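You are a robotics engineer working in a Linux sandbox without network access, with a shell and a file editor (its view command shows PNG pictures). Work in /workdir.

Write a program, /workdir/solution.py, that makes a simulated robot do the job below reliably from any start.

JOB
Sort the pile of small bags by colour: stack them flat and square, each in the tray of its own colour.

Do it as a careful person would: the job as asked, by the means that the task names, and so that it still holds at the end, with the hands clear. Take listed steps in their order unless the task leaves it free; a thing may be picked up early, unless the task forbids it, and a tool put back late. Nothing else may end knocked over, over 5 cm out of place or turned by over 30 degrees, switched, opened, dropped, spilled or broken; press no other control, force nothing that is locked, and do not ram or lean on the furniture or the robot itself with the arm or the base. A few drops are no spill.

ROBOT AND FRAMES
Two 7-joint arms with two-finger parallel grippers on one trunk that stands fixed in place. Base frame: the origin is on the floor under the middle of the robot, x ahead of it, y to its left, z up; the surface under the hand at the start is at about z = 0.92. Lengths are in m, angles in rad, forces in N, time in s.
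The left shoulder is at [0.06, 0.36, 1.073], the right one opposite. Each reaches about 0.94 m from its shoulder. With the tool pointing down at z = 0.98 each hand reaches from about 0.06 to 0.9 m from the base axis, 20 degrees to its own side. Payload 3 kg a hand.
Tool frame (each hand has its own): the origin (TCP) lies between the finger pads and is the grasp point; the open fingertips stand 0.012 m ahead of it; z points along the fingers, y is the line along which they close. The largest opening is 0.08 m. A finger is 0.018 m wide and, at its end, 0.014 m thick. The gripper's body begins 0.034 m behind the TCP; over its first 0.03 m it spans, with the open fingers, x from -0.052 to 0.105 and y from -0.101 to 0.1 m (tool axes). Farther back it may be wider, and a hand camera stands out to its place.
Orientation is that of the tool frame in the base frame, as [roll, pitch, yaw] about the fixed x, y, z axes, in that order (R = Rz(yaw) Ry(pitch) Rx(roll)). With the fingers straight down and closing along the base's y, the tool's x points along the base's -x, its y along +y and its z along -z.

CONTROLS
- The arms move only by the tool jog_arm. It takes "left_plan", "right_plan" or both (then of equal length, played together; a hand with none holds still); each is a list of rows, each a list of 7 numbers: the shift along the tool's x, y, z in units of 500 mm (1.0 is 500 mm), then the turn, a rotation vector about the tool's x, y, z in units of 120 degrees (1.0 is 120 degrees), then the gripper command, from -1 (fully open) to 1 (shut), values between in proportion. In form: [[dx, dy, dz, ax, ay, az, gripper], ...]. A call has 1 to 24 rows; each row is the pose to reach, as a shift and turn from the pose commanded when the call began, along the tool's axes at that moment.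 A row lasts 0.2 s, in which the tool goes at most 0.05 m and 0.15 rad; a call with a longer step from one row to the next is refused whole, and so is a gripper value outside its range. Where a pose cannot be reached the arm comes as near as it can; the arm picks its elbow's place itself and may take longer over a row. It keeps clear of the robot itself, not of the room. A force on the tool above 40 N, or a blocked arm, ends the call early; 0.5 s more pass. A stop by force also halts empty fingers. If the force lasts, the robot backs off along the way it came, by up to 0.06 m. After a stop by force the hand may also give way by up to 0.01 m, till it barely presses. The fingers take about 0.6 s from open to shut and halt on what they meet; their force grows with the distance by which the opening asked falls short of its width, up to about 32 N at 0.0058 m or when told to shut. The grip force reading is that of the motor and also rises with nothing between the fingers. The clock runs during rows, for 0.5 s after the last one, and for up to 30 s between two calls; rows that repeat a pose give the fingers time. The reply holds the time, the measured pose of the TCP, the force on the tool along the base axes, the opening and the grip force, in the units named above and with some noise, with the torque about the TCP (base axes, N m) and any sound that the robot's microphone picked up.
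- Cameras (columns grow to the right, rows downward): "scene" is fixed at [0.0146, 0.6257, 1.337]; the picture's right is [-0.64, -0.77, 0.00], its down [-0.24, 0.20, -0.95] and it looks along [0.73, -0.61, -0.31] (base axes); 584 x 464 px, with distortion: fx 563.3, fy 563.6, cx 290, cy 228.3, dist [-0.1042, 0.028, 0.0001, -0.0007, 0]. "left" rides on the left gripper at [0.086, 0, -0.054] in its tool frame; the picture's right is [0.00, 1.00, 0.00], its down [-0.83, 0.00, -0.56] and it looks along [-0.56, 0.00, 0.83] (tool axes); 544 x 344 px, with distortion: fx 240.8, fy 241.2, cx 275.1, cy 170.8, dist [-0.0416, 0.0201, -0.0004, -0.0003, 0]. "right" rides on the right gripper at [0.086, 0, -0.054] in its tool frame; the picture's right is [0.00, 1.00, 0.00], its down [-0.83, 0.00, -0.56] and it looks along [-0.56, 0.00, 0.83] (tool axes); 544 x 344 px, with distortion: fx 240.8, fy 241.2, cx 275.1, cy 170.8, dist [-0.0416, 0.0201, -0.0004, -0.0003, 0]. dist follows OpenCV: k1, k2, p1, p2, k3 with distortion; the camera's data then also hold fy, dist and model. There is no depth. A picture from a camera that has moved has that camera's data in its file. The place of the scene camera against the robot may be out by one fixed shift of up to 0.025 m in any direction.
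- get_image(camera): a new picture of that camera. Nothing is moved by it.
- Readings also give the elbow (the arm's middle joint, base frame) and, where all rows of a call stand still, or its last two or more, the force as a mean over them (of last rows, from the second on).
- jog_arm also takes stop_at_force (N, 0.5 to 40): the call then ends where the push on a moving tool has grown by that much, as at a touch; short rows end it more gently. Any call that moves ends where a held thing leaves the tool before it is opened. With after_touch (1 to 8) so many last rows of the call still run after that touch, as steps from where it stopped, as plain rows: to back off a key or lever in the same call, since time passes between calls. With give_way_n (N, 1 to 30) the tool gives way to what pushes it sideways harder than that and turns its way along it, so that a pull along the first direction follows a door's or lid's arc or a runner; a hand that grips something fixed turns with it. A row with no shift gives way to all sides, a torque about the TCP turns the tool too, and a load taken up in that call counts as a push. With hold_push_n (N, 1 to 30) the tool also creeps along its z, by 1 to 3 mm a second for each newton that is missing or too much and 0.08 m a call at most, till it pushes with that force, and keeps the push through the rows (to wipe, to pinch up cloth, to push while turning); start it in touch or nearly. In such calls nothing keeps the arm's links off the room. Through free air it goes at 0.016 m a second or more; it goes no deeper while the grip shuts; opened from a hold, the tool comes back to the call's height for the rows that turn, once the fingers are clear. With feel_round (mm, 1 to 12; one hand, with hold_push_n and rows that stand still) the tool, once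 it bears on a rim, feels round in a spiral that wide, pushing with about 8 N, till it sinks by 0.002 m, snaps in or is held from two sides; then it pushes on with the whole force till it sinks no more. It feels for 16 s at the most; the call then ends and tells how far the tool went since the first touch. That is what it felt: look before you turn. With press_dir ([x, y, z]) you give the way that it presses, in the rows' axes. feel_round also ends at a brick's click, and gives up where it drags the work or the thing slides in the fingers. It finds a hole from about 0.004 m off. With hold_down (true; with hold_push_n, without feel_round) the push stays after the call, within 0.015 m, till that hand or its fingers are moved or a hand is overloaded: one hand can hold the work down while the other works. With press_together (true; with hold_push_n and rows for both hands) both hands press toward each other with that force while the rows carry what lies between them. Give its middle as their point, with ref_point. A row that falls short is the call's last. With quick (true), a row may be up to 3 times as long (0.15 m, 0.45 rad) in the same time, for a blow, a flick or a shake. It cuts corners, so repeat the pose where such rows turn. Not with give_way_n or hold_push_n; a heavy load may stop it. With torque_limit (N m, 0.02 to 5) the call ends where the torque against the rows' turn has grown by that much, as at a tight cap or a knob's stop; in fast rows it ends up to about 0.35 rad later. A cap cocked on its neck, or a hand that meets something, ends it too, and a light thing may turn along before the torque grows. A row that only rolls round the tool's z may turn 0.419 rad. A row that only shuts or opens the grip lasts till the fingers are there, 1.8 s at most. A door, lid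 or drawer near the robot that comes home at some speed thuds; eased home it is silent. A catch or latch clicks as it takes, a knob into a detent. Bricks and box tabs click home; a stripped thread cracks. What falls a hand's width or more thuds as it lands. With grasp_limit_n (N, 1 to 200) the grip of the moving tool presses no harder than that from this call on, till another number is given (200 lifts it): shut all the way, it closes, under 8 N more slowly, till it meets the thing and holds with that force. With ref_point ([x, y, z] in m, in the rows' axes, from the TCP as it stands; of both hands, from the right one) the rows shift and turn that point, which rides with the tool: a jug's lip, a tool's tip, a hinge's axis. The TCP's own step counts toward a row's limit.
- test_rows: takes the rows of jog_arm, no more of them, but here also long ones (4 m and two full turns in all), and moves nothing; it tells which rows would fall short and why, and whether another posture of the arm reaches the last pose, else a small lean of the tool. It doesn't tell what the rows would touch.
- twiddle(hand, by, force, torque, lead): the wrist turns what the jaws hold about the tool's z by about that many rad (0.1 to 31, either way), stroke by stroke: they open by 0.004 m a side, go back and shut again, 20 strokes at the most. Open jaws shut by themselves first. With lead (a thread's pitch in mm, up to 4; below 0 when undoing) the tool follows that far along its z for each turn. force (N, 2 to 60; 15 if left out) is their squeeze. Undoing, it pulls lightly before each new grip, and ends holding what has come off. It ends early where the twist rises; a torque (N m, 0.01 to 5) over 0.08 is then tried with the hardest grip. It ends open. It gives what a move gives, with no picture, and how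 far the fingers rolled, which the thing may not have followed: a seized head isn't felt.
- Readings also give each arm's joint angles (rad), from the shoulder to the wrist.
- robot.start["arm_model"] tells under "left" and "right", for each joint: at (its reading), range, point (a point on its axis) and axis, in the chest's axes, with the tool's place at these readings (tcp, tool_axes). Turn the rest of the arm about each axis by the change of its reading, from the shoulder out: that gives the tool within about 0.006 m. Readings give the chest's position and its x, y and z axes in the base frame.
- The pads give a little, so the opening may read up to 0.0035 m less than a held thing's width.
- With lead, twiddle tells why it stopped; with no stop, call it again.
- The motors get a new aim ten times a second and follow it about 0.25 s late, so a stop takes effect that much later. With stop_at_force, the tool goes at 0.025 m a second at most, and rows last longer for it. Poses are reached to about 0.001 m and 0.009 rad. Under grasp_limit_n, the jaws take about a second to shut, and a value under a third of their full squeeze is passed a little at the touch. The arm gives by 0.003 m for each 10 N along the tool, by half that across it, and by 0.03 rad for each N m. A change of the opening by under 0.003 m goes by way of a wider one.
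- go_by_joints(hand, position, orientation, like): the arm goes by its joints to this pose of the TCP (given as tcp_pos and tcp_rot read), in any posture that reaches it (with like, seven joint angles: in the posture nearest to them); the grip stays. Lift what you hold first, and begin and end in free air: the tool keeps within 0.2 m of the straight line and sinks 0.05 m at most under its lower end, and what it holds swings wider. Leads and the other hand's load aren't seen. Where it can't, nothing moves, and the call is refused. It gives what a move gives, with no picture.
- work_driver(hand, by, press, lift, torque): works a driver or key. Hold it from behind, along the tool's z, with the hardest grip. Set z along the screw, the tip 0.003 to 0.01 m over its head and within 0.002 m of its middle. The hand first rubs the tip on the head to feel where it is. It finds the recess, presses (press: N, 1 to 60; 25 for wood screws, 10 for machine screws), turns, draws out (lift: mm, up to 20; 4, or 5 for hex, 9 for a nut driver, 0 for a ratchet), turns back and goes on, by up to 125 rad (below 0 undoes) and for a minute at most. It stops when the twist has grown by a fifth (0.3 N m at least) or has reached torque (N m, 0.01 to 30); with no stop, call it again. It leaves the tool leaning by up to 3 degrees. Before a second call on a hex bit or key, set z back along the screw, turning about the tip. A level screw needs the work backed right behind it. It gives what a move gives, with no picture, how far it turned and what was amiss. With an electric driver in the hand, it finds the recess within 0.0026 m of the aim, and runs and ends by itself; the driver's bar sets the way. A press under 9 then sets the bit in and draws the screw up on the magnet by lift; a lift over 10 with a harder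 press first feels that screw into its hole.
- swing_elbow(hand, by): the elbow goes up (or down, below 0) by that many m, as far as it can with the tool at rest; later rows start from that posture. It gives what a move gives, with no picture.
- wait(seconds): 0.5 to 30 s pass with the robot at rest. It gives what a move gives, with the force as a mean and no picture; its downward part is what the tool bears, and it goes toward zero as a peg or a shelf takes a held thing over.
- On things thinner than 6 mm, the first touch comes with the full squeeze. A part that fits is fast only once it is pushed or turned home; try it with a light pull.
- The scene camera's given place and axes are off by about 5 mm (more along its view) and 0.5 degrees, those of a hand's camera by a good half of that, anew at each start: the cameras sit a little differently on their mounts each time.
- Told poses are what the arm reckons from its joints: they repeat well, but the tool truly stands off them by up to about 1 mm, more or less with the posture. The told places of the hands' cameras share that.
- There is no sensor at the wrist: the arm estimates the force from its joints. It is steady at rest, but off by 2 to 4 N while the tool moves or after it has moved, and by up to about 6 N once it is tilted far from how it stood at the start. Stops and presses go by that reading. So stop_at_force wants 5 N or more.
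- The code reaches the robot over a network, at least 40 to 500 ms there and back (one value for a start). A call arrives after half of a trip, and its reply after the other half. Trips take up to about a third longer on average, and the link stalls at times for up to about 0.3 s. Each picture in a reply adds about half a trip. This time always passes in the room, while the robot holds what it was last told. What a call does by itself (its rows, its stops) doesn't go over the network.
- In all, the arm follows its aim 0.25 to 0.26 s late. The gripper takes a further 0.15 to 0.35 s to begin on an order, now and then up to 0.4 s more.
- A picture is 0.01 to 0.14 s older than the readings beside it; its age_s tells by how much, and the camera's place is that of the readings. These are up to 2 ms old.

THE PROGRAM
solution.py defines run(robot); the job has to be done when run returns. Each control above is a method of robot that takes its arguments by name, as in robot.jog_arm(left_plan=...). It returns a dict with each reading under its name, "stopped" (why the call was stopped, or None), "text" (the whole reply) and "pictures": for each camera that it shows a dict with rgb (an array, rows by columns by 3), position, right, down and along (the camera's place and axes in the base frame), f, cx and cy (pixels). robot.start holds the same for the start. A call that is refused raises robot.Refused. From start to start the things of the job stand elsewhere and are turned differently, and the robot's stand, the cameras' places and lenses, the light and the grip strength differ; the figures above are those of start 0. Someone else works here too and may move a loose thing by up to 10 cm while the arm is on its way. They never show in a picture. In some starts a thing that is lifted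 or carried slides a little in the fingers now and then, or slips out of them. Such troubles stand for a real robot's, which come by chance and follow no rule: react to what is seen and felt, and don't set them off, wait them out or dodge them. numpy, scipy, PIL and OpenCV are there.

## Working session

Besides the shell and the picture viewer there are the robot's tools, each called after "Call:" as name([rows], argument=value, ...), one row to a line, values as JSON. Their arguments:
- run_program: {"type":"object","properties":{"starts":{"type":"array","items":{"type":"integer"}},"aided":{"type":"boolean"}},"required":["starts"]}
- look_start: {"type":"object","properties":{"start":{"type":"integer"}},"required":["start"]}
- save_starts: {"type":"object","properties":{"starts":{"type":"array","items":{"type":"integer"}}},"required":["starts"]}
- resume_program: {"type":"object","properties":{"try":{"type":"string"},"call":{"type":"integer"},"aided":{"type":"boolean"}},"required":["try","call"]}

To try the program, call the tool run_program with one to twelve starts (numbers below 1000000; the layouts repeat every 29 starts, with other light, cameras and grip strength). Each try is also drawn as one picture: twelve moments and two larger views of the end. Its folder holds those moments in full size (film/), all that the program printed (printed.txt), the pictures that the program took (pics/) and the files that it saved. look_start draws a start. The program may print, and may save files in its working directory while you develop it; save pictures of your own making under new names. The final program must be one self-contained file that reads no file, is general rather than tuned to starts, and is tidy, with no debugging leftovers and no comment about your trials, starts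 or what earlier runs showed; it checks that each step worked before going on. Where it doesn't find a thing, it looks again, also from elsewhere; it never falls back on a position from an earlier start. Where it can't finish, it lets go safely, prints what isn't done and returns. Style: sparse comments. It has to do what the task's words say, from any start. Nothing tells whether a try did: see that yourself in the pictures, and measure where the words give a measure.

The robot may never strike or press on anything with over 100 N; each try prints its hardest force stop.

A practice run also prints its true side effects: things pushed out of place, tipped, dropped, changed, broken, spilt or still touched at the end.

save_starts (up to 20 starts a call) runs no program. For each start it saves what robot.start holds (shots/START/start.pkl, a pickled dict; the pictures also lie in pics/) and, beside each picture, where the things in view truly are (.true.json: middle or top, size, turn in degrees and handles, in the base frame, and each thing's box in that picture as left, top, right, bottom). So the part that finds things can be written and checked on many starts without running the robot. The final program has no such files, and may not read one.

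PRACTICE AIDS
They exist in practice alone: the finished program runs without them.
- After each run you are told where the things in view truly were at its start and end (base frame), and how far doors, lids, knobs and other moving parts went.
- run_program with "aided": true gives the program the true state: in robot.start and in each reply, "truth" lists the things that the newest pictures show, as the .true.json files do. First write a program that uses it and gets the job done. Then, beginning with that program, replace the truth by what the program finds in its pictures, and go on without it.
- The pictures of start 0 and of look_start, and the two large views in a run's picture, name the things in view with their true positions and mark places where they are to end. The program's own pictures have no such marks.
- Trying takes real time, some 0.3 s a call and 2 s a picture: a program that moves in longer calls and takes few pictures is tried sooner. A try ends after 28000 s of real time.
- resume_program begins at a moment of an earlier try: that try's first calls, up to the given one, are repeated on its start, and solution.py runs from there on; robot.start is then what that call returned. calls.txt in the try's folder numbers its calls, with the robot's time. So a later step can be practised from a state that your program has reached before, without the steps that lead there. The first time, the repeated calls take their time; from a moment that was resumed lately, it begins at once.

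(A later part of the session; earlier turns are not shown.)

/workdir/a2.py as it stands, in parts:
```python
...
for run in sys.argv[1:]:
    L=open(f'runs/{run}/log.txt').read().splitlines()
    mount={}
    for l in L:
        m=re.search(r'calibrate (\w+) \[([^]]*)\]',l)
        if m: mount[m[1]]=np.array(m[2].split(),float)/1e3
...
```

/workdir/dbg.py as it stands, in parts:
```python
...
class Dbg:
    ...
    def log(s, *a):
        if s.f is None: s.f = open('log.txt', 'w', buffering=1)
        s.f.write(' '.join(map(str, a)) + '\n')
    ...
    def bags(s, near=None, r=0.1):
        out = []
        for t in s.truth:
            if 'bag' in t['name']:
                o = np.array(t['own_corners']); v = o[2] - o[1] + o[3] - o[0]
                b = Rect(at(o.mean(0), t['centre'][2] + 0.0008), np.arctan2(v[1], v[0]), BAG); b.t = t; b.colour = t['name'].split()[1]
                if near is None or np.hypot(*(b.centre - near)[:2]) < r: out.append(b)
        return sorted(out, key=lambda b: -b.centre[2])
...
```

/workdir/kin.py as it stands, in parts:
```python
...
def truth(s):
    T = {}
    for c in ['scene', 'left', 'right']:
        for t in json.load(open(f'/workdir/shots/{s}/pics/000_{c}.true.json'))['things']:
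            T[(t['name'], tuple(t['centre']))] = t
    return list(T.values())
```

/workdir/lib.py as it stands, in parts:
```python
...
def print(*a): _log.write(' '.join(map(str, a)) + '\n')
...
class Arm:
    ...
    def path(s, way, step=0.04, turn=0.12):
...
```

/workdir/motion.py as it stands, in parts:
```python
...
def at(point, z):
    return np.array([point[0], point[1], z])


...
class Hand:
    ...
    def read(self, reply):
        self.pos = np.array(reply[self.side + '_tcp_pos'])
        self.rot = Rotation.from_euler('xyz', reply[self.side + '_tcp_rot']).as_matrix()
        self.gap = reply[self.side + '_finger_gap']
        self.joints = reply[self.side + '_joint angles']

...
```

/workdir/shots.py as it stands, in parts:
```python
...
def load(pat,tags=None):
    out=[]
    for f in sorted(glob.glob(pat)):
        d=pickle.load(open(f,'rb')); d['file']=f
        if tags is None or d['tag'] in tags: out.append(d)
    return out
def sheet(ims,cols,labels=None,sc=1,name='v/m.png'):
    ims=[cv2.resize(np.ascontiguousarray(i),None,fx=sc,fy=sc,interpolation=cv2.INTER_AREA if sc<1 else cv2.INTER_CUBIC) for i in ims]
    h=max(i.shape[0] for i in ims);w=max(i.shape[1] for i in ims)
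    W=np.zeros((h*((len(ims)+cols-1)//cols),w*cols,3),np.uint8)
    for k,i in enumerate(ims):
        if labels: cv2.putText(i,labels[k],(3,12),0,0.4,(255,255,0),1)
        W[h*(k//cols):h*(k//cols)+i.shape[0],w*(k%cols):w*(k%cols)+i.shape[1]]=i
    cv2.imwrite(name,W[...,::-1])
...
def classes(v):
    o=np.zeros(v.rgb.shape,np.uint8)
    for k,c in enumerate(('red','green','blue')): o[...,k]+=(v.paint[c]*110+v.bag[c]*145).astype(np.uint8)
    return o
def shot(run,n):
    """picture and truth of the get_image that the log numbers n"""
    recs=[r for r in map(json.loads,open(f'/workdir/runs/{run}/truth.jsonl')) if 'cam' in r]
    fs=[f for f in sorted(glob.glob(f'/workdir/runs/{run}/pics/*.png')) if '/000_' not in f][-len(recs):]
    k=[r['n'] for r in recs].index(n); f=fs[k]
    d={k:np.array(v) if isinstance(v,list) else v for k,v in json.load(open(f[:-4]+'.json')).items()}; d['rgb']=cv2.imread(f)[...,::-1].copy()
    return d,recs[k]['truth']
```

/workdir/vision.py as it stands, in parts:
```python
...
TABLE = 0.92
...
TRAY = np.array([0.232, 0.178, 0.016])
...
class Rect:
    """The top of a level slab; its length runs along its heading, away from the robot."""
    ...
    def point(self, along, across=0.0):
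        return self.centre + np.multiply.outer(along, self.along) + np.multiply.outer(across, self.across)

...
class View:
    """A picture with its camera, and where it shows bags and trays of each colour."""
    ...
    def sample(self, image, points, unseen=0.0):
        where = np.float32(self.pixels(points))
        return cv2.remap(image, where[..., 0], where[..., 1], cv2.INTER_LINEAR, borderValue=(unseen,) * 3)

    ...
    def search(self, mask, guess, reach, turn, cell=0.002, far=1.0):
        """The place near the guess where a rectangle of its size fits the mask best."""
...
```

```bash
cd /workdir && for d in runs/023_*; do echo $d; grep -E "SHIFT|stack|TROUBLE|!!|FINAL" $d/log.txt | sed -E 's/ top 0\.9/ t/g; s/ open 1.00//g' | cut -c1-200; done
```

```text
runs/023_start147
   SHIFT 18 0 0
   37 stack [-12, 10, 0, 0] TRUE r [11.5 0.5 -10.2] -0.3 t25
   40 stack [-12, 9, 0, -1] TRUE r [11.5 0.5 -10.2] -0.3 t25
   43 stack [-10, 7, -1, 0] TRUE r [9.0 1.0 -10.2] 0.0 t25
   SHIFT -18 0 0
   59 stack [16, -18, 0, -2] TRUE g [-18.2 -1.0 -8.2] 0.0 t38
   62 stack [6, -7, 0, -2] TRUE g [-6.5 -1.8 -10.2] 0.1 t25
   SHIFT 0 16 0
   79 stack [-3, 0, -15, 26] TRUE b [3.2 15.0 -7.2] -2.0 t39
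   82 stack [-2, 0, -4, 4] TRUE b [2.5 3.5 -10.2] -2.0 t25
   SHIFT 0 -16 0
   94 stack [-2, 6, 16, -1] TRUE r [2.0 -16.0 -5.2] 2.0 t39 | r [9.0 1.0 -10.2] 0.0 t25
   97 stack [4, 6, 4, -1] TRUE r [-3.7 -2.8 -8.2] 2.2 t27 | r [9.0 1.0 -10.2] 0.0 t25
   SHIFT 14 12 0
   111 stack [6, 9, -1, 10] TRUE g [10.5 9.0 -8.2] -0.6 t27 | g [-6.5 -1.8 -10.2] 0.1 t25
   114 stack [5, 6, -1, -1] TRUE g [7.5 -1.5 -8.2] -0.3 t27 | g [-6.5 -1.8 -10.2] 0.1 t25
   SHIFT -20 0 0
   131 stack [15, 6, 3, 0] TRUE r [-18.0 -1.0 -4.2] -0.6 t38 | r [-3.7 -2.8 -8.2] 2.2 t27 | r [9.0 1.0 -10.2] 0.0 t25
   134 stack [12, 4, 4, 3] TRUE r [-10.0 1.5 -6.2] -0.3 t29 | r [-3.7 -2.8 -8.2] 2.2 t27 | r [9.0 1.0 -10.2] 0.0 t25
   137 stack [5, 4, 4, 3] TRUE r [-2.5 1.5 -6.2] -0.3 t29 | r [-3.7 -2.8 -8.2] 2.2 t27 | r [9.0 1.0 -10.2] 0.0 t25
   SHIFT 20 0 0
   151 stack [-2, 10, -2, 3] TRUE b [12.0 2.0 -8.2] 0.0 t27 | b [2.5 3.5 -10.2] -2.0 t25
   154 stack [-1, 2, 1, 3] TRUE b [2.0 -0.0 -8.2] 0.0 t27 | b [2.5 3.5 -10.2] -2.0 t25
   SHIFT 0 -14 0
   168 stack [-2, 5, 19, 2] TRUE b [5.0 -18.0 -4.2] 0.3 t38 | b [2.0 -0.0 -8.2] 0.0 t27 | b [2.5 3.5 -10.2] -2.0 t25
   171 stack [0, 1, 8, 2] TRUE b [0.5 -6.5 -6.2] -0.3 t29 | b [0.5 3.0 -8.2] -0.6 t27 | b [2.5 3.5 -10.2] -2.0 t25
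   174 stack [1, 0, 1, 3] TRUE b [-0.2 -0.5 -6.2] -0.9 t29 | b [0.0 3.7 -8.2] -0.7 t27 | b [2.5 3.5 -10.2] -2.0 t25
   SHIFT 0 0 0
   188 stack [5, 4, -1, -1] TRUE g [-1.5 -0.5 -6.2] -0.3 t29 | g [7.5 -1.5 -8.2] -0.3 t27 | g [-6.5 -1.8 -10.2] 0.1 t25
   SHIFT -14 12 0
   203 stack [13, 2, 3, 7] TRUE r [-12.0 8.7 -3.2] -0.7 t37 | r [-2.5 1.8 -6.2] -0.1 t29 | r [-3.7 -2.8 -8.2] 2.2 t27 | r [9.0 1.0 -10.2] 0.0 t25
   206 stack [5, 3, 3, 5] TRUE r [-3.0 4.5 -4.2] -0.3 t31 | r [1.0 1.0 -6.2] 0.0 t29 | r [-3.7 -2.8 -8.2] 2.2 t27 | r [9.0 1.0 -10.2] 0.0 t25
   SHIFT 0 18 0
   220 stack [1, 3, 1, 24] TRUE b [3.0 18.3 -2.2] -0.4 t38 | b [0.0 -0.5 -6.2] -0.9 t29 | b [0.0 3.7 -8.2] -0.7 t27
   223 stack [1, 1, 1, 7] TRUE b [0.0 6.0 -4.2] 0.0 t31 | b [-0.5 -1.0 -6.2] -0.6 t29 | b [0.0 3.7 -8.2] -0.7 t27
FINAL red r [-3.0 4.5 -4.2] -0.3 t31 | r [1.0 1.0 -6.2] 0.0 t29 | r [-3.7 -2.8 -8.2] 2.2 t27 | r [9.0 1.0 -10.2] 0.0 t25
FINAL green g [-1.5 -0.5 -6.2] -0.3 t29 | g [7.5 -1.5 -8.2] -0.3 t27 | g [-6.5 -1.8 -10.2] 0.1 t25
FINAL blue b [0.0 6.0 -4.2] 0.0 t31 | b [-0.5 -1.0 -6.2] -0.6 t29 | b [0.0 3.7 -8.2] -0.7 t27 | b [2.5 3.5 -10.2] -2.0 t25
runs/023_start7
   SHIFT 18 0 0
   39 stack [-12, 9, 1, -3] TRUE r [12.5 -1.2 -10.2] 0.1 t25
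   42 stack [-11, 8, 1, -3] TRUE r [12.0 -1.2 -10.2] 0.1 t25
   45 stack [-11, 9, 1, -2] TRUE r [11.5 -0.9 -10.2] 0.0 t25
   48 stack [-11, 8, 1, -2] TRUE r [11.0 -0.9 -10.2] 0.0 t25
   SHIFT -18 0 0
   65 stack [16, -19, -2, 0] TRUE g [-19.2 1.0 -8.2] 0.0 t38
   68 stack [9, -7, -2, 1] TRUE g [-7.5 1.5 -10.2] -0.3 t25
   71 stack [-1, -2, -2, -1] TRUE g [0.0 -0.3 -10.2] -1.0 t25
   SHIFT 0 16 0
   83 stack [0, -1, -17, 18] TRUE b [0.3 15.8 -7.2] -1.0 t38
   86 stack [0, 0, -10, 10] TRUE b [0.0 9.5 -10.2] -0.3 t30
   89 stack [-1, 0, -1, 2] TRUE b [0.0 1.5 -10.2] -0.9 t25
   SHIFT 0 -16 0
   104 stack [-7, 8, 17, -2] TRUE r [5.1 -19.2 -5.2] 1.2 t39 | r [11.0 -0.9 -10.2] 0.0 t25
   107 stack [3, 4, 6, -5] TRUE r [-2.4 -4.9 -8.2] 1.4 t27 | r [10.7 -0.9 -10.2] 0.0 t25
   SHIFT 14 12 0
   121 stack [-1, 10, -2, 10] TRUE g [10.5 9.0 -8.2] -0.6 t27 | g [0.0 -0.3 -10.2] -1.0 t25
   124 stack [-1, 1, 0, 0] TRUE g [1.5 -1.0 -8.2] -0.6 t27 | g [0.0 -0.3 -10.2] -1.0 t25
!! SHORT 140 None ['right hand out of reach, approached as far as the arm can: row 4 (row 4: the arm would meet the other arm; short by 0.024 m and 0.0 rad)', "left joints allow a turn about the tool'
!! OFF 140 right [ 20.9 717.4 -74. ] [1.225, 0.459, -0.119, 1.267, -0.457, 1.243, -0.274]
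!! OFF 140 left [-88.3 176.7 149.4] [-0.391, -0.581, 0.105, 2.169, 0.056, 1.548, -1.974]
TROUBLE an arm was stopped on its way
!! SHORT 141 None ['right hand out of reach, approached as far as the arm can: row 1 (row 1: the arm would meet the other arm; short by 0.04 m and 0.0 rad)', "right joints allow a turn about the tool'
!! OFF 141 right [ 19.9  -1.2 -34.8] [1.225, 0.459, -0.119, 1.269, -0.459, 1.243, -0.274]
   SHIFT -20 0 0
   161 stack [16, 6, 5, 0] TRUE r [-18.1 -1.4 -4.2] 1.5 t38 | r [-2.4 -4.9 -8.2] 1.4 t27 | r [10.7 -0.9 -10.2] 0.0 t25
   164 stack [13, 4, 6, 5] TRUE r [-10.6 4.1 -6.2] 1.0 t37 | r [-2.2 -4.9 -8.2] 1.5 t27 | r [10.7 -0.9 -10.2] 0.0 t25
   167 stack [3, 4, 6, 5] TRUE r [-2.8 4.6 -6.2] 1.1 t29 | r [-2.2 -4.9 -8.2] 1.5 t27 | r [11.0 -0.9 -10.2] 0.0 t25
   SHIFT 20 0 0
   183 stack [0, 12, 1, 2] TRUE b [12.0 -0.5 -8.2] -0.3 t27 | b [0.0 1.5 -10.2] -0.9 t25
   186 stack [1, -1, 3, 1] TRUE b [-1.0 -2.5 -8.2] -0.3 t27 | b [0.0 1.5 -10.2] -0.9 t25
   SHIFT 0 -14 0
   201 stack [2, 0, 25, 1] TRUE b [-2.0 -15.8 -4.2] 0.7 t38 | b [-1.0 -2.5 -8.2] -0.3 t27 | b [0.0 1.5 -10.2] -0.9 t25
   204 stack [0, 2, 5, 6] TRUE b [1.0 -3.5 -6.2] 0.9 t29 | b [1.0 5.0 -8.2] 0.0 t27 | b [0.0 1.8 -10.2] -0.7 t25
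!! MOVED flat brown box [0.549, 0.249, 0.935] [0.554, 0.25, 0.935] 504.3
   SHIFT 0 0 0
   219 stack [-1, -1, -1, 0] TRUE g [1.0 0.5 -6.2] 0.9 t29 | g [1.5 -1.0 -8.2] -0.6 t27 | g [0.0 -0.3 -10.2] -1.0 t25
   SHIFT -14 12 0
   234 stack [13, 3, 6, 9] TRUE r [-9.7 8.8 -4.2] -0.6 t31 | r [-2.8 4.6 -6.2] 1.1 t29 | r [-2.2 -4.9 -8.2] 1.5 t27 | r [11.0 -0.9 -10.2] 0.0 t25
   237 stack [2, 3, 6, 7] TRUE r [0.5 6.0 -4.2] -0.3 t31 | r [-1.8 4.6 -6.2] 1.1 t29 | r [-1.7 -4.9 -8.2] 1.4 t27 | r [11.0 -0.9 -10.2] 0.0 t25
!! MOVED flat brown box [0.554, 0.25, 0.935] [0.559, 0.25, 0.935] 557.0
!! MOVED flat brown box [0.558, 0.25, 0.935] [0.573, 0.254, 0.935] 592.8
!! MOVED flat brown box [0.573, 0.254, 0.935] [0.59, 0.26, 0.935] 602.8
TROUBLE the top bag could not be gripped
!! MOVED flat brown box [0.59, 0.26, 0.935] [0.605, 0.266, 0.935] 614.3
   SHIFT 0 18 0
   276 stack [2, 1, 3, 22] TRUE b [-1.0 19.5 -2.2] -0.3 t38 | b [1.0 -3.5 -6.2] 0.9 t29 | b [1.0 5.0 -8.2] 0.0 t27 | b [0.0 1.8 -10.2] -0.7 t25
   279 stack [0, 2, 9, 11] TRUE b [0.0 9.5 -4.2] -0.3 t31 | b [1.5 -7.7 -6.2] 1.0 t29 | b [2.0 3.0 -8.2] 0.0 t27 | b [0.0 1.5 -10.2] -0.9 t25
   282 stack [2, 0, 10, 10] TRUE b [-2.2 7.5 -4.2] -0.3 t31 | b [0.0 -9.0 -6.2] 0.6 t29 | b [2.0 2.8 -8.2] -0.1 t27 | b [0.0 1.5 -10.2] -0.9 t25
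   285 stack [1, 1, 11, 10] TRUE b [-0.5 7.0 -4.2] -0.6 t31 | b [1.5 -9.5 -6.2] 0.3 t29 | b [2.0 2.5 -8.2] -0.3 t27 | b [0.0 1.5 -10.2] -0.9 t25
FINAL red r [0.5 6.0 -4.2] -0.3 t31 | r [-1.8 4.6 -6.2] 1.1 t29 | r [-1.7 -4.9 -8.2] 1.4 t27 | r [11.0 -0.9 -10.2] 0.0 t25
FINAL green g [1.0 0.5 -6.2] 0.9 t29 | g [1.5 -1.0 -8.2] -0.6 t27 | g [0.0 -0.3 -10.2] -1.0 t25
FINAL blue b [-0.5 7.0 -4.2] -0.6 t31 | b [1.5 -9.5 -6.2] 0.3 t29 | b [2.0 2.5 -8.2] -0.3 t27 | b [0.0 1.5 -10.2] -0.9 t25
```

```bash
cd /workdir && grep -vE "SHIFT|stack|inspect|hover" runs/023_start7/log.txt | cut -c1-190 | sed -n '1,200p' | awk 'NR<=12 || /^==/ || NR>=38'
```

```text
   4 survey red s0.53 err [-5.7 1.9 -1.7] 0.0 
   4 survey green s0.64 err [-1.4 0.9 -3.3] 0.2 
   4 survey blue s0.88 err [-9.2 4.6 3.7] -0.1 
   4 survey red s0.79 err [-2.7 2.5 -2.4] 0.1 
   10 calibrate left [-2.8 -0.2 -1.2  4.8 -1.9 -1.2] red s0.89 err [-0.3 0.3 -0.6] 0.1 
   20 calibrate right [ 1.9 -3.3  6.2 -1.3  0.6  0.9] red s0.90 err [-1.5 0.7 -2.8] 0.1 
   24 top red s0.83 err [-1.2 0.1 -1.8] 0.1 free dz -0.1
   26 top red s0.82 err [-0.3 -0.2 -1.5] 0.0 free dz 1.6
== red right slider left t 38.5
   29 slide press 2.0 len 25 share 0.88 s0.85 follower None over 23 ('true 22', [-23, 1, 1, 0, 1], '[0.9 -0.0 -1.3] -0.2', 'droop 1 top 0')
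   32 again red s0.57 err [-1.8 -0.6 -1.3] 0.0 
   gap 0.002
== green left slider left t 101.0
== blue left slider left t 151.8
== red right slider left t 194.1
== green left slider left t 244.8
== red right slider left t 280.5
   137 again red s0.66 err [-2.4 0.1 -1.7] 0.2 
   gap 0.0056
!! SHORT 140 None ['right hand out of reach, approached as far as the arm can: row 4 (row 4: the arm would meet the other arm; short by 0.024 m and 0.0 rad)', "left joints allow a turn about
!! OFF 140 right [ 20.9 717.4 -74. ] [1.225, 0.459, -0.119, 1.267, -0.457, 1.243, -0.274]
!! OFF 140 left [-88.3 176.7 149.4] [-0.391, -0.581, 0.105, 2.169, 0.056, 1.548, -1.974]
TROUBLE an arm was stopped on its way
!! SHORT 141 None ['right hand out of reach, approached as far as the arm can: row 1 (row 1: the arm would meet the other arm; short by 0.04 m and 0.0 rad)', "right joints allow a turn about
!! OFF 141 right [ 19.9  -1.2 -34.8] [1.225, 0.459, -0.119, 1.269, -0.459, 1.243, -0.274]
   146 top red s0.98 err [-0.7 -0.6 -1.9] 0.0 free dz -1.0
   148 top red s0.92 err [-1.7 -0.5 -2.1] -0.0 free dz -1.3
== red right slider left t 333.1
   151 slide press 2.0 len 24 share 0.93 s0.97 follower None over 24 ('true 32', [-24, 2, 2, 2, 2], '[0.0 -0.8 -2.0] -0.3', 'droop 0 top 1')
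   154 again red s0.64 err [-1.4 0.4 -2.1] 0.1 
   gap 0.002
   169 top blue s0.51 err [-4.0 9.3 -0.9] 2.9 free dz -1.3
   171 top blue s0.55 err [-3.3 11.9 -0.9] 3.7 free dz -0.4
== blue left slider left t 390.9
   174 slide press 2.0 len 26 share 0.74 s0.53 follower None over 19 ('true 16', [-21, 3, 2, 2, 1], '[-0.7 -1.4 -1.9] -0.1', 'droop -2 top 4')
   176 slide press 2.0 len 7 share 1.14 s0.57 follower None over 27 ('true 24', [-28, 4, 3, 2, 2], '[-1.0 -1.8 -1.9] 0.0', 'droop -1 top 3')
   gap 0.002
   189 top blue s0.63 err [-3.7 -1.3 -0.9] 0.2 free dz 1.2
== blue left slider left t 434.8
   192 slide press 2.0 len 25 share 0.59 s0.83 follower None over 16 ('true 18', [-17, 6, 7, 7], '[-1.1 -0.8 -1.8] 0.1', 'droop -3 top 4')
   194 slide press 3.0 len 10 share 1.09 s0.76 follower None over 27 ('true 30', [-29, 6, 7, 7], '[-0.3 -0.8 -1.6] 0.0', 'droop 0 top 2')
   gap 0.0016
   207 top green s0.67 err [-3.9 -1.1 -0.0] -0.1 free dz -5.1
   209 top green s0.70 err [0.7 -0.9 -0.1] 0.0 free dz -1.1
== green left slider left t 484.0
   212 slide press 2.0 len 24 share 1.04 s1.00 follower None over 27 ('true 24', [-23, 4, 4], '[-1.0 -1.5 -2.1] -0.0', 'droop -2 top 4')
   gap 0.002
!! MOVED flat brown box [0.549, 0.249, 0.935] [0.554, 0.25, 0.935] 504.3
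   221 top red s0.66 err [-0.8 -0.7 0.0] 0.4 free dz 0.4
== red right slider left t 513.3
   224 slide press 2.0 len 25 share 0.91 s1.00 follower 31 over 24 ('true 26', [-23, 2], '[-0.7 -0.7 -2.0] -0.2', 'droop -2 top 4')
   227 again red s0.68 err [-2.8 0.3 -2.2] -0.1 
   gap 0.002
!! MOVED flat brown box [0.554, 0.25, 0.935] [0.559, 0.25, 0.935] 557.0
   239 top blue s0.54 err [-1.5 0.7 1.0] -0.0 free dz 1.0
   241 top blue s0.52 err [-1.3 0.7 1.1] -0.2 free dz 0.8
   243 top blue s0.57 err [0.5 -0.5 1.1] -0.0 free dz 1.6
== blue left slider left t 563.7
   246 slide press 2.0 len 25 share 0.50 s0.73 follower None over 14 ('true 1000', [-11], '[-1.6 -0.9 -1.0] 0.2', 'droop -7 top 9')
   248 slide press 3.0 len 12 share 0.90 s0.96 follower None over 25 ('true 1000', [-22], '[-1.3 -0.5 -0.9] 0.0', 'droop -4 top 5')
   gap 0.0
!! MOVED flat brown box [0.558, 0.25, 0.935] [0.573, 0.254, 0.935] 592.8
   253 again blue s0.93 err [-0.8 -0.7 -0.8] 0.1 
   gap 0.0
!! MOVED flat brown box [0.573, 0.254, 0.935] [0.59, 0.26, 0.935] 602.8
   258 again blue s0.95 err [-1.0 -1.0 -0.8] -0.1 
   gap 0.0
TROUBLE the top bag could not be gripped
!! MOVED flat brown box [0.59, 0.26, 0.935] [0.605, 0.266, 0.935] 614.3
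   264 top blue s0.92 err [0.0 -0.3 -1.0] -0.1 free dz -0.1
   266 top blue s0.95 err [-0.9 -0.5 -1.0] -0.3 free dz -0.2
== blue left slider left t 615.7
   269 slide press 2.0 len 25 share 0.98 s0.64 follower None over 25 ('true 1000', [-24], '[-1.2 -0.3 -1.9] -0.1', 'droop 0 top 1')
   gap 0.0016
left over []
left over []
FINAL red r [0.5 6.0 -4.2] -0.3 top 0.931 open 1.00 | r [-1.8 4.6 -6.2] 1.1 top 0.929 open 1.00 | r [-1.7 -4.9 -8.2] 1.4 top 0.927 open 1.00 | r [11.0 -0.9 -10.2] 0.0 top 0.925 open 1.00
FINAL green g [1.0 0.5 -6.2] 0.9 top 0.929 open 1.00 | g [1.5 -1.0 -8.2] -0.6 top 0.927 open 1.00 | g [0.0 -0.3 -10.2] -1.0 top 0.925 open 1.00
FINAL blue b [-0.5 7.0 -4.2] -0.6 top 0.931 open 1.00 | b [1.5 -9.5 -6.2] 0.3 top 0.929 open 1.00 | b [2.0 2.5 -8.2] -0.3 top 0.927 open 1.00 | b [0.0 1.5 -10.2] -0.9 top 0.925 open 1.00
end 670.4
```

```bash
cd /workdir && grep -vE "SHIFT|stack|inspect|hover" runs/023_start7/log.txt | cut -c1-170 | sed -n '13,38p'; python3 - <<'E'
import json
from shots import *
d,t=shot('023_start7',243)
for x in t:
    if 'box' in x['name']: print(x)
ims=[shot('023_start7',n)[0]['rgb'] for n in (137,146,209,243,248,258)]
sheet(ims,3,[str(n) for n in (137,146,209,243,248,258)],name='v/m.png')
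E
```

```text
   50 top green s0.88 err [-2.9 0.1 -1.9] 0.2 free dz -0.6
   53 top green s0.97 err [-0.2 -0.6 -1.7] -0.1 free dz 0.2
== green left slider left t 101.0
   56 slide press 2.0 len 26 share 0.46 s1.00 follower None over 12 ('true 8', [-12, 1, 2, 1, 1], '[0.1 -0.8 -1.5] -0.2', 'droop 1 top 0')
   58 slide press 3.0 len 14 share 1.07 s0.98 follower None over 27 ('true 23', [-27, 1, 2, 1, 1], '[0.3 -0.5 -1.4] -0.1', 'droop 1 top 0')
   gap 0.0016
   73 top blue s0.76 err [0.8 -0.2 -1.5] -0.1 free dz 1.9
== blue left slider left t 151.8
   76 slide press 2.0 len 27 share 0.93 s0.98 follower None over 24 ('true 20', [-24, 0, 0, 0, 0], '[-0.2 -0.7 -1.2] -0.1', 'droop 1 top 0')
   gap 0.0016
   91 top red s0.67 err [0.2 -1.1 -1.5] -0.4 free dz 1.9
== red right slider left t 194.1
   94 slide press 2.0 len 26 share 1.06 s0.77 follower None over 28 ('true 23', [-28, 0, 0, 0, 0], '[0.1 -1.0 -1.3] -0.5', 'droop 1 top 0')
   97 again red s0.58 err [-1.3 0.2 -1.4] -0.1 
   gap 0.002
   109 top green s0.84 err [-1.8 -1.1 -1.9] 0.8 free dz -1.2
   111 top green s0.98 err [-0.1 -0.7 -1.8] 0.2 free dz -0.1
== green left slider left t 244.8
   114 slide press 2.0 len 30 share 1.04 s0.91 follower None over 25 ('true 30', [-31, 1, 2, 2, 2], '[-0.0 -0.7 -1.9] -0.3', 'droop 2 top 0')
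   gap 0.0016
   126 top red s0.98 err [0.3 -0.9 -1.6] -0.1 free dz 0.6
== red right slider left t 280.5
   129 slide press 2.0 len 25 share 1.03 s1.00 follower None over 27 ('true 23', [-26, 1, 1, 1, 1], '[0.6 -0.6 -1.5] -0.1', 'droop 1 top 0')
   132 again red s0.41 err [15.5 -0.6 -1.6] 1.0 
   gap 0.0
   137 again red s0.66 err [-2.4 0.1 -1.7] 0.2 
{'name': 'flat brown box', 'centre': [0.559, 0.25, 0.935], 'size': [0.11, 0.15, 0.03], 'yaw': -91.0, 'tilt': 0, 'foot_top_z': [0.92, 0.95]}
```

View /workdir/v/m.png

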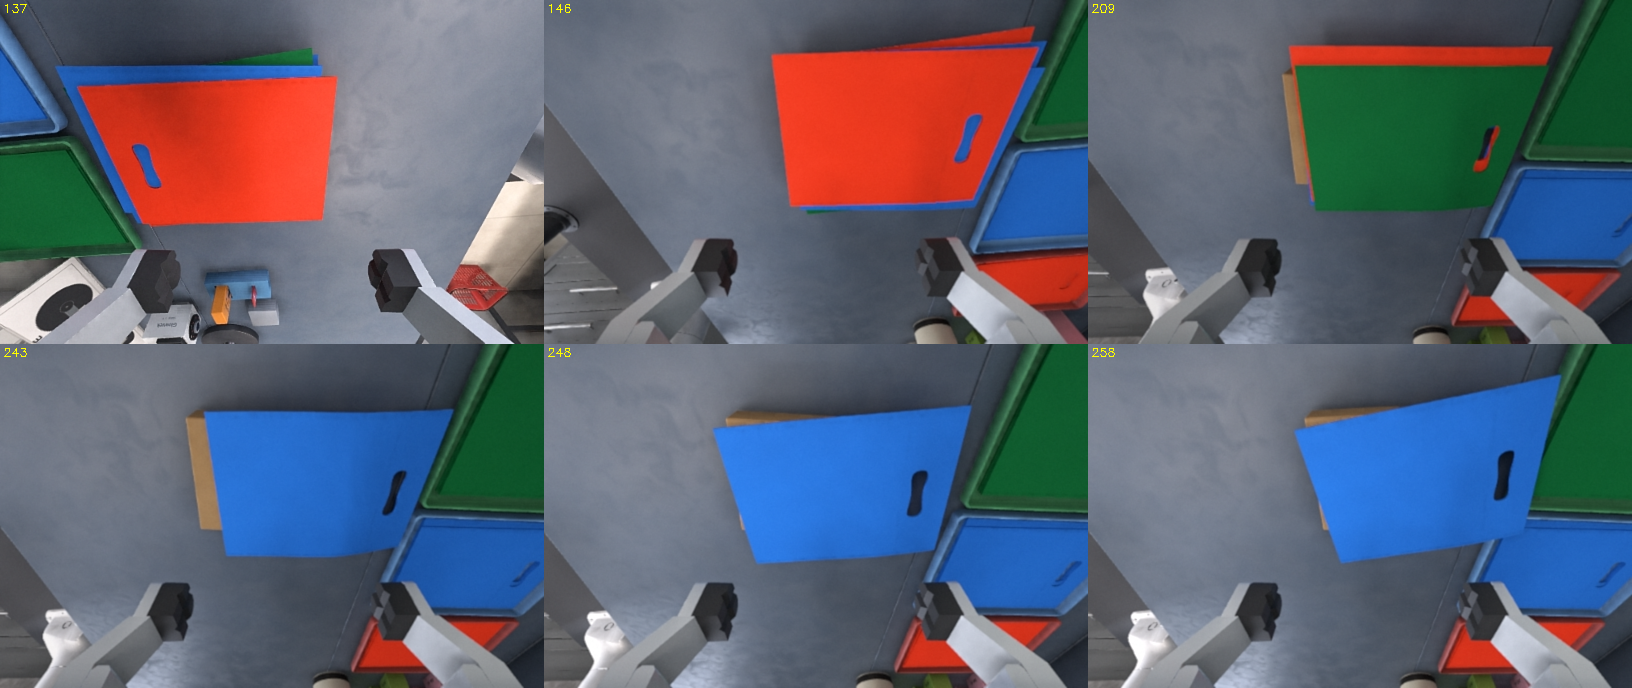

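View /workdir/runs/023_start7/film.png

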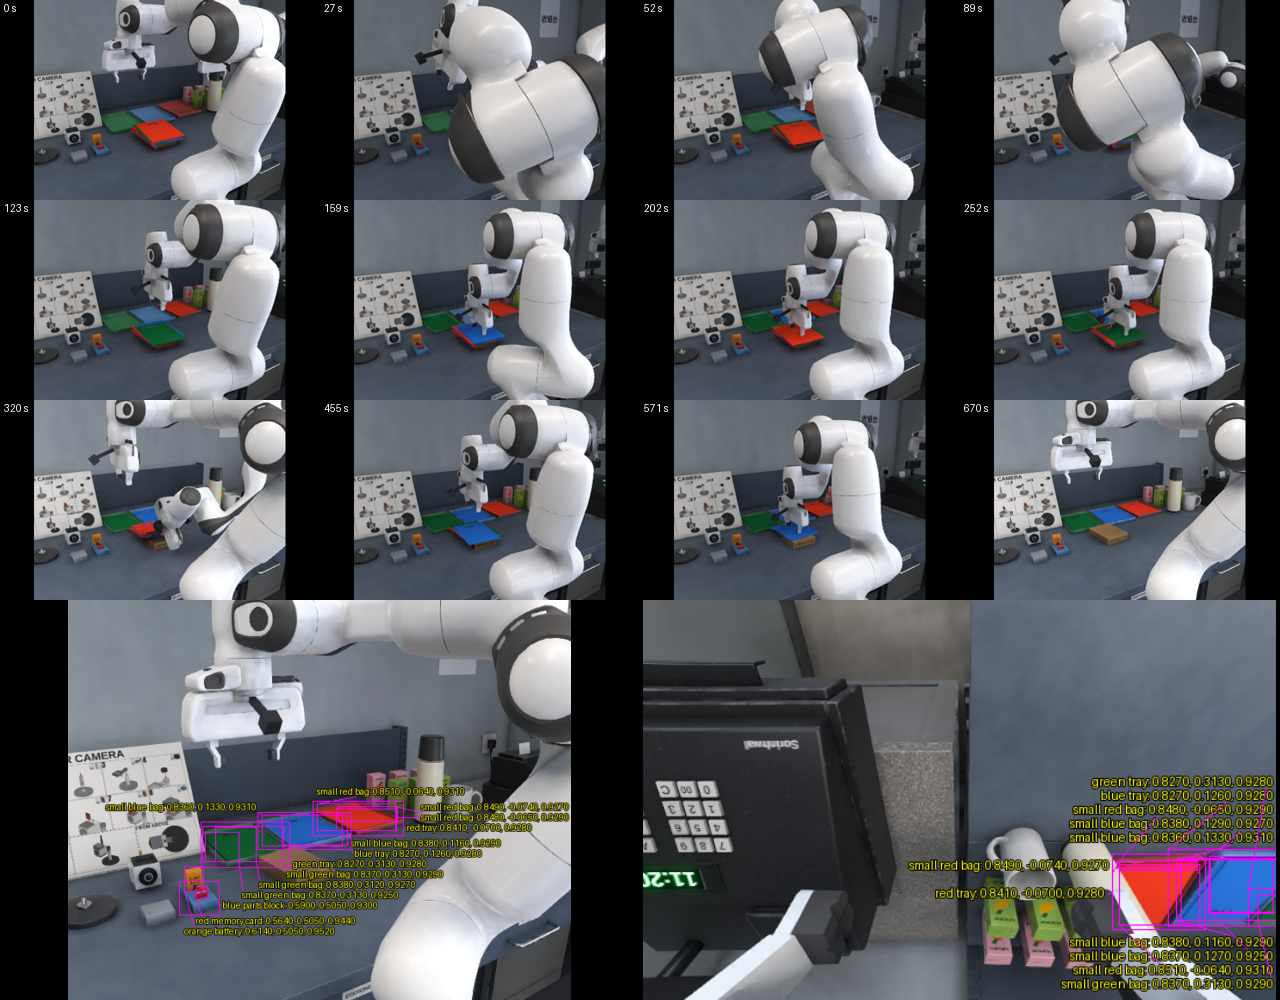

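```bash
cd /workdir && cat > a5.py <<'E'
from shots import *
from vision import *
m=np.array([1.9,-3.3,6.2,-1.3,0.6,0.9])/1e3
ims=[]
for n in (97,132,154):
    d,t=shot('023_start7',n); v=View(d,m); ims+=[d['rgb'],classes(v)]
sheet(ims[::2]+ims[1::2],3,name='v/m.png')
E
python3 a5.py
```

```text
(no output)
```

View /workdir/v/m.png

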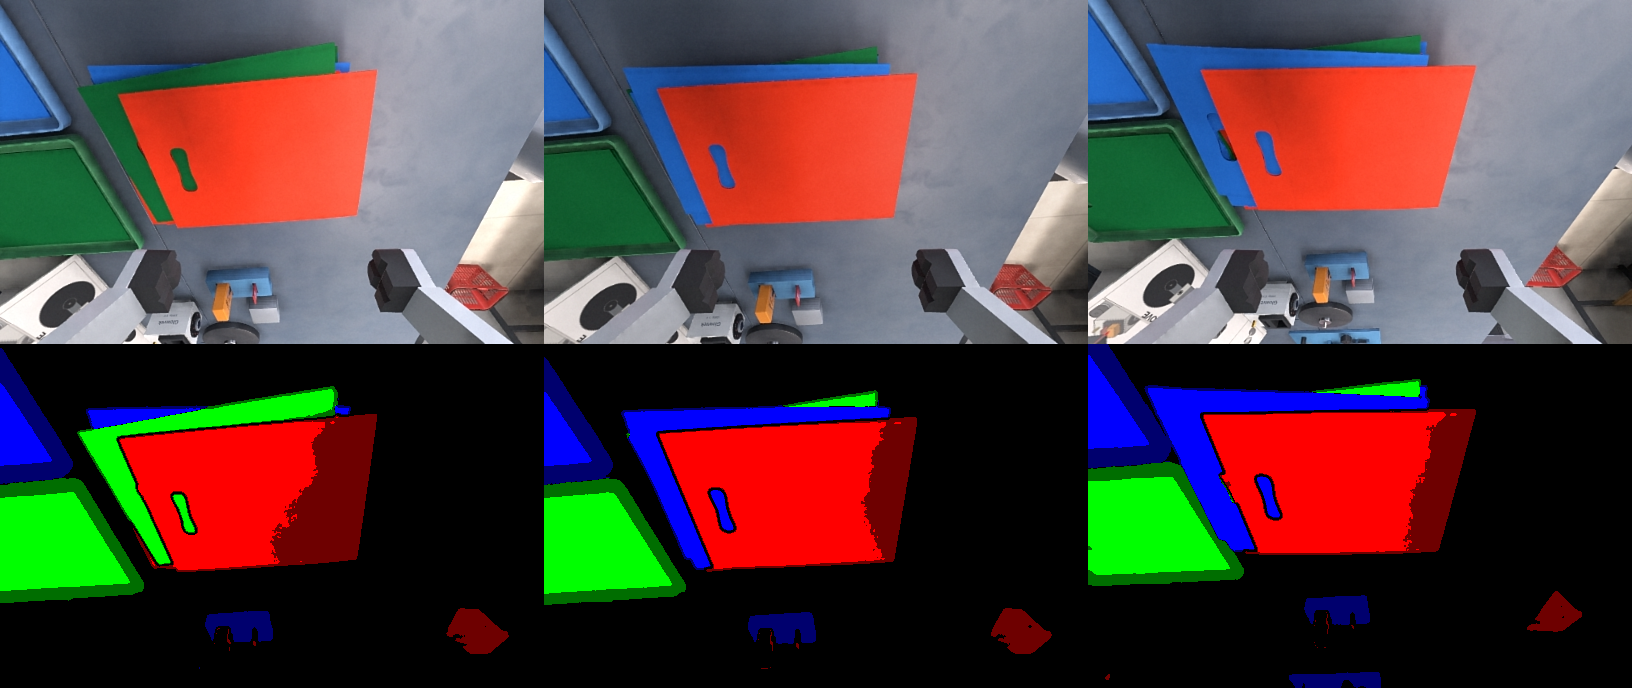

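```bash
cd /workdir && cat > a6.py <<'E'
from shots import *
from vision import *
import re,sys,os,json,pickle
def opp(v):
    o=np.log(v.rgb+8)@np.float32([[0.707,0.408],[-0.707,0.408],[0,-0.816]])
    x,y=np.mgrid[0.3:0.95:0.01,-0.5:0.5:0.01]
    t=v.sample(o,np.dstack([x,y,np.full_like(x,TABLE)]),9.0).reshape(-1,2); g=t[np.linalg.norm(t,axis=1)<0.3]
    return o-(np.median(g,axis=0) if len(g)>20 else 0)
rows=[]
rng=np.random.default_rng(0)
runs=[r for r in sorted(os.listdir('runs')) if re.match('(018|023|016|017|015)',r) and os.path.exists(f'runs/{r}/truth.jsonl')]
for run in runs:
    L=open(f'runs/{run}/log.txt').read().splitlines(); mount={}
    for l in L:
        m=re.search(r'calibrate (\w+) \[([^]]*)\]',l)
        if m: mount[m[1]]=np.array(m[2].split(),float)/1e3
    recs={r['n']:r for r in map(json.loads,open(f'runs/{run}/truth.jsonl')) if 'cam' in r}
    for l in L:
        p=l.split()
        if len(p)<3 or p[1] not in ('top','again','slide','inspect'): continue
        n=int(p[0])
        if n not in recs: continue
        try: d,T=shot(run,n)
        except Exception: continue
        v=View(d,mount.get(recs[n]['cam'],np.zeros(6))); o=opp(v); img=np.dstack([o,v.rgb.max(2)])
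        bags=[t for t in T if 'bag' in t['name']]
        if p[1]!='inspect':
            B=[t for t in bags if t['centre'][2]>0.945]
            if not B: continue
            t=max(B,key=lambda t:t['centre'][2]); c=np.array(t['own_corners']); kind='pile'
        else:
            tr=[t for t in T if t['name']==p[2]+' tray']
            if not tr: continue
            B=[t for t in bags if np.hypot(*np.subtract(t['centre'],tr[0]['centre'])[:2])<0.05]
            if B: t=max(B,key=lambda t:t['centre'][2]); c=np.array(t['own_corners']); kind='stack'
            else:
                t={'name':'x '+p[2]}; r=Rect(at(tr[0]['centre'],0.93),0,TRAY); c=np.array([r.point(a,b) for a,b in ((-.11,.085),(-.11,-.085),(.11,-.085),(.11,.085))]); kind='tray'
        u,w=np.mgrid[0.03:0.8:0.04,0.05:0.96:0.06]
        P=c[0]+u[...,None]*(c[3]-c[0])+w[...,None]*(c[1]-c[0])
        s=v.sample(img,P,np.nan).reshape(-1,3)
        rows.append((run,n,kind,t['name'].split()[1],s[~np.isnan(s).any(1)]))
pickle.dump(rows,open('v/col.pkl','wb')); print(len(rows),len(runs))
E
python3 a6.py && cat > a7.py <<'E'
import pickle,numpy as np,cv2
rows=pickle.load(open('v/col.pkl','rb'))
W=np.full((900,1500,3),255,np.uint8)
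for k,c in enumerate(('red','green','blue')):
  for kind,col in (('pile',(0,0,220)),('stack',(0,160,0)),('tray',(220,0,0))):
    s=np.concatenate([r[4] for r in rows if r[2]==kind and r[3]==c]); s=s[np.random.default_rng(0).permutation(len(s))[:30000]]
    ch=np.hypot(s[:,0],s[:,1]); hue=np.degrees(np.arctan2(s[:,1],s[:,0]))%360
    x=(k*500+ch*220).astype(int).clip(0,1499)
    W[(440-s[:,2]*1.6).astype(int).clip(0,899),x]=col
    W[(680-(hue-(44,168,233)[k])*5).astype(int).clip(450,899),x]=col
  for t in np.arange(0,2.1,0.25): cv2.putText(W,'|%.2f'%t,(int(k*500+t*220),450),0,0.35,(0,0,0))
for v in (50,100,150,200,255): cv2.putText(W,'-%d'%v,(0,int(444-v*1.6)),0,0.35,(0,0,0))
for v in (-30,-20,-10,0,10,20,30): cv2.putText(W,'-- %d'%v,(0,int(684-v*5)),0,0.35,(0,0,0))
cv2.imwrite('v/m.png',W)
E
python3 a7.py
```

```text
Traceback (most recent call last):
  File "/workdir/a6.py", line 13, in <module>
    L=open(f'runs/{run}/log.txt').read().splitlines(); mount={}
      ~~~~^^^^^^^^^^^^^^^^^^^^^^^
FileNotFoundError: [Errno 2] No such file or directory: 'runs/017_start25/log.txt'
python3.13: can't open file '/workdir/a7.py': [Errno 2] No such file or directory
```

View /workdir/v/m.png

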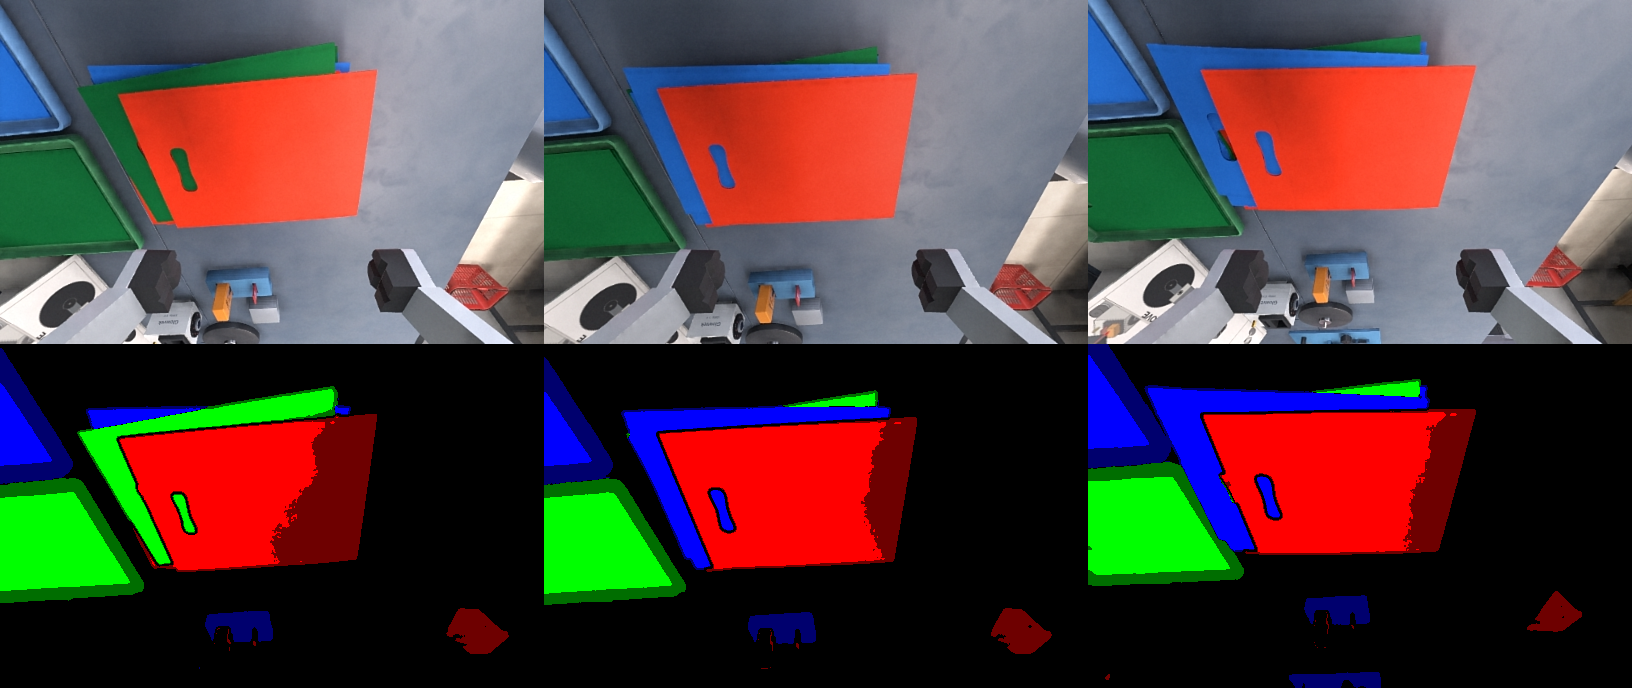

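```bash
cd /workdir && sed -i "s#os.path.exists(f'runs/{r}/truth.jsonl')#os.path.exists(f'runs/{r}/truth.jsonl') and os.path.exists(f'runs/{r}/log.txt')#" a6.py && cat > a7.py <<'E'
import pickle,numpy as np,cv2
rows=pickle.load(open('v/col.pkl','rb'))
W=np.full((900,1500,3),255,np.uint8)
for k,c in enumerate(('red','green','blue')):
  for kind,col in (('pile',(0,0,220)),('stack',(0,160,0)),('tray',(220,0,0))):
    s=np.concatenate([r[4] for r in rows if r[2]==kind and r[3]==c]); s=s[np.random.default_rng(0).permutation(len(s))[:30000]]
    ch=np.hypot(s[:,0],s[:,1]); hue=np.degrees(np.arctan2(s[:,1],s[:,0]))%360
    x=(k*500+ch*220).astype(int).clip(0,1499)
    W[(440-s[:,2]*1.6).astype(int).clip(0,899),x]=col
    W[(680-(hue-(44,168,233)[k])*5).astype(int).clip(450,899),x]=col
  for t in np.arange(0,2.1,0.25): cv2.putText(W,'|%.2f'%t,(int(k*500+t*220),450),0,0.35,(0,0,0))
for v in (50,100,150,200,255): cv2.putText(W,'-%d'%v,(0,int(444-v*1.6)),0,0.35,(0,0,0))
for v in (-30,-20,-10,0,10,20,30): cv2.putText(W,'-- %d'%v,(0,int(684-v*5)),0,0.35,(0,0,0))
cv2.imwrite('v/m2.png',W)
E
python3 a6.py && python3 a7.py
```

```text
607 14
```

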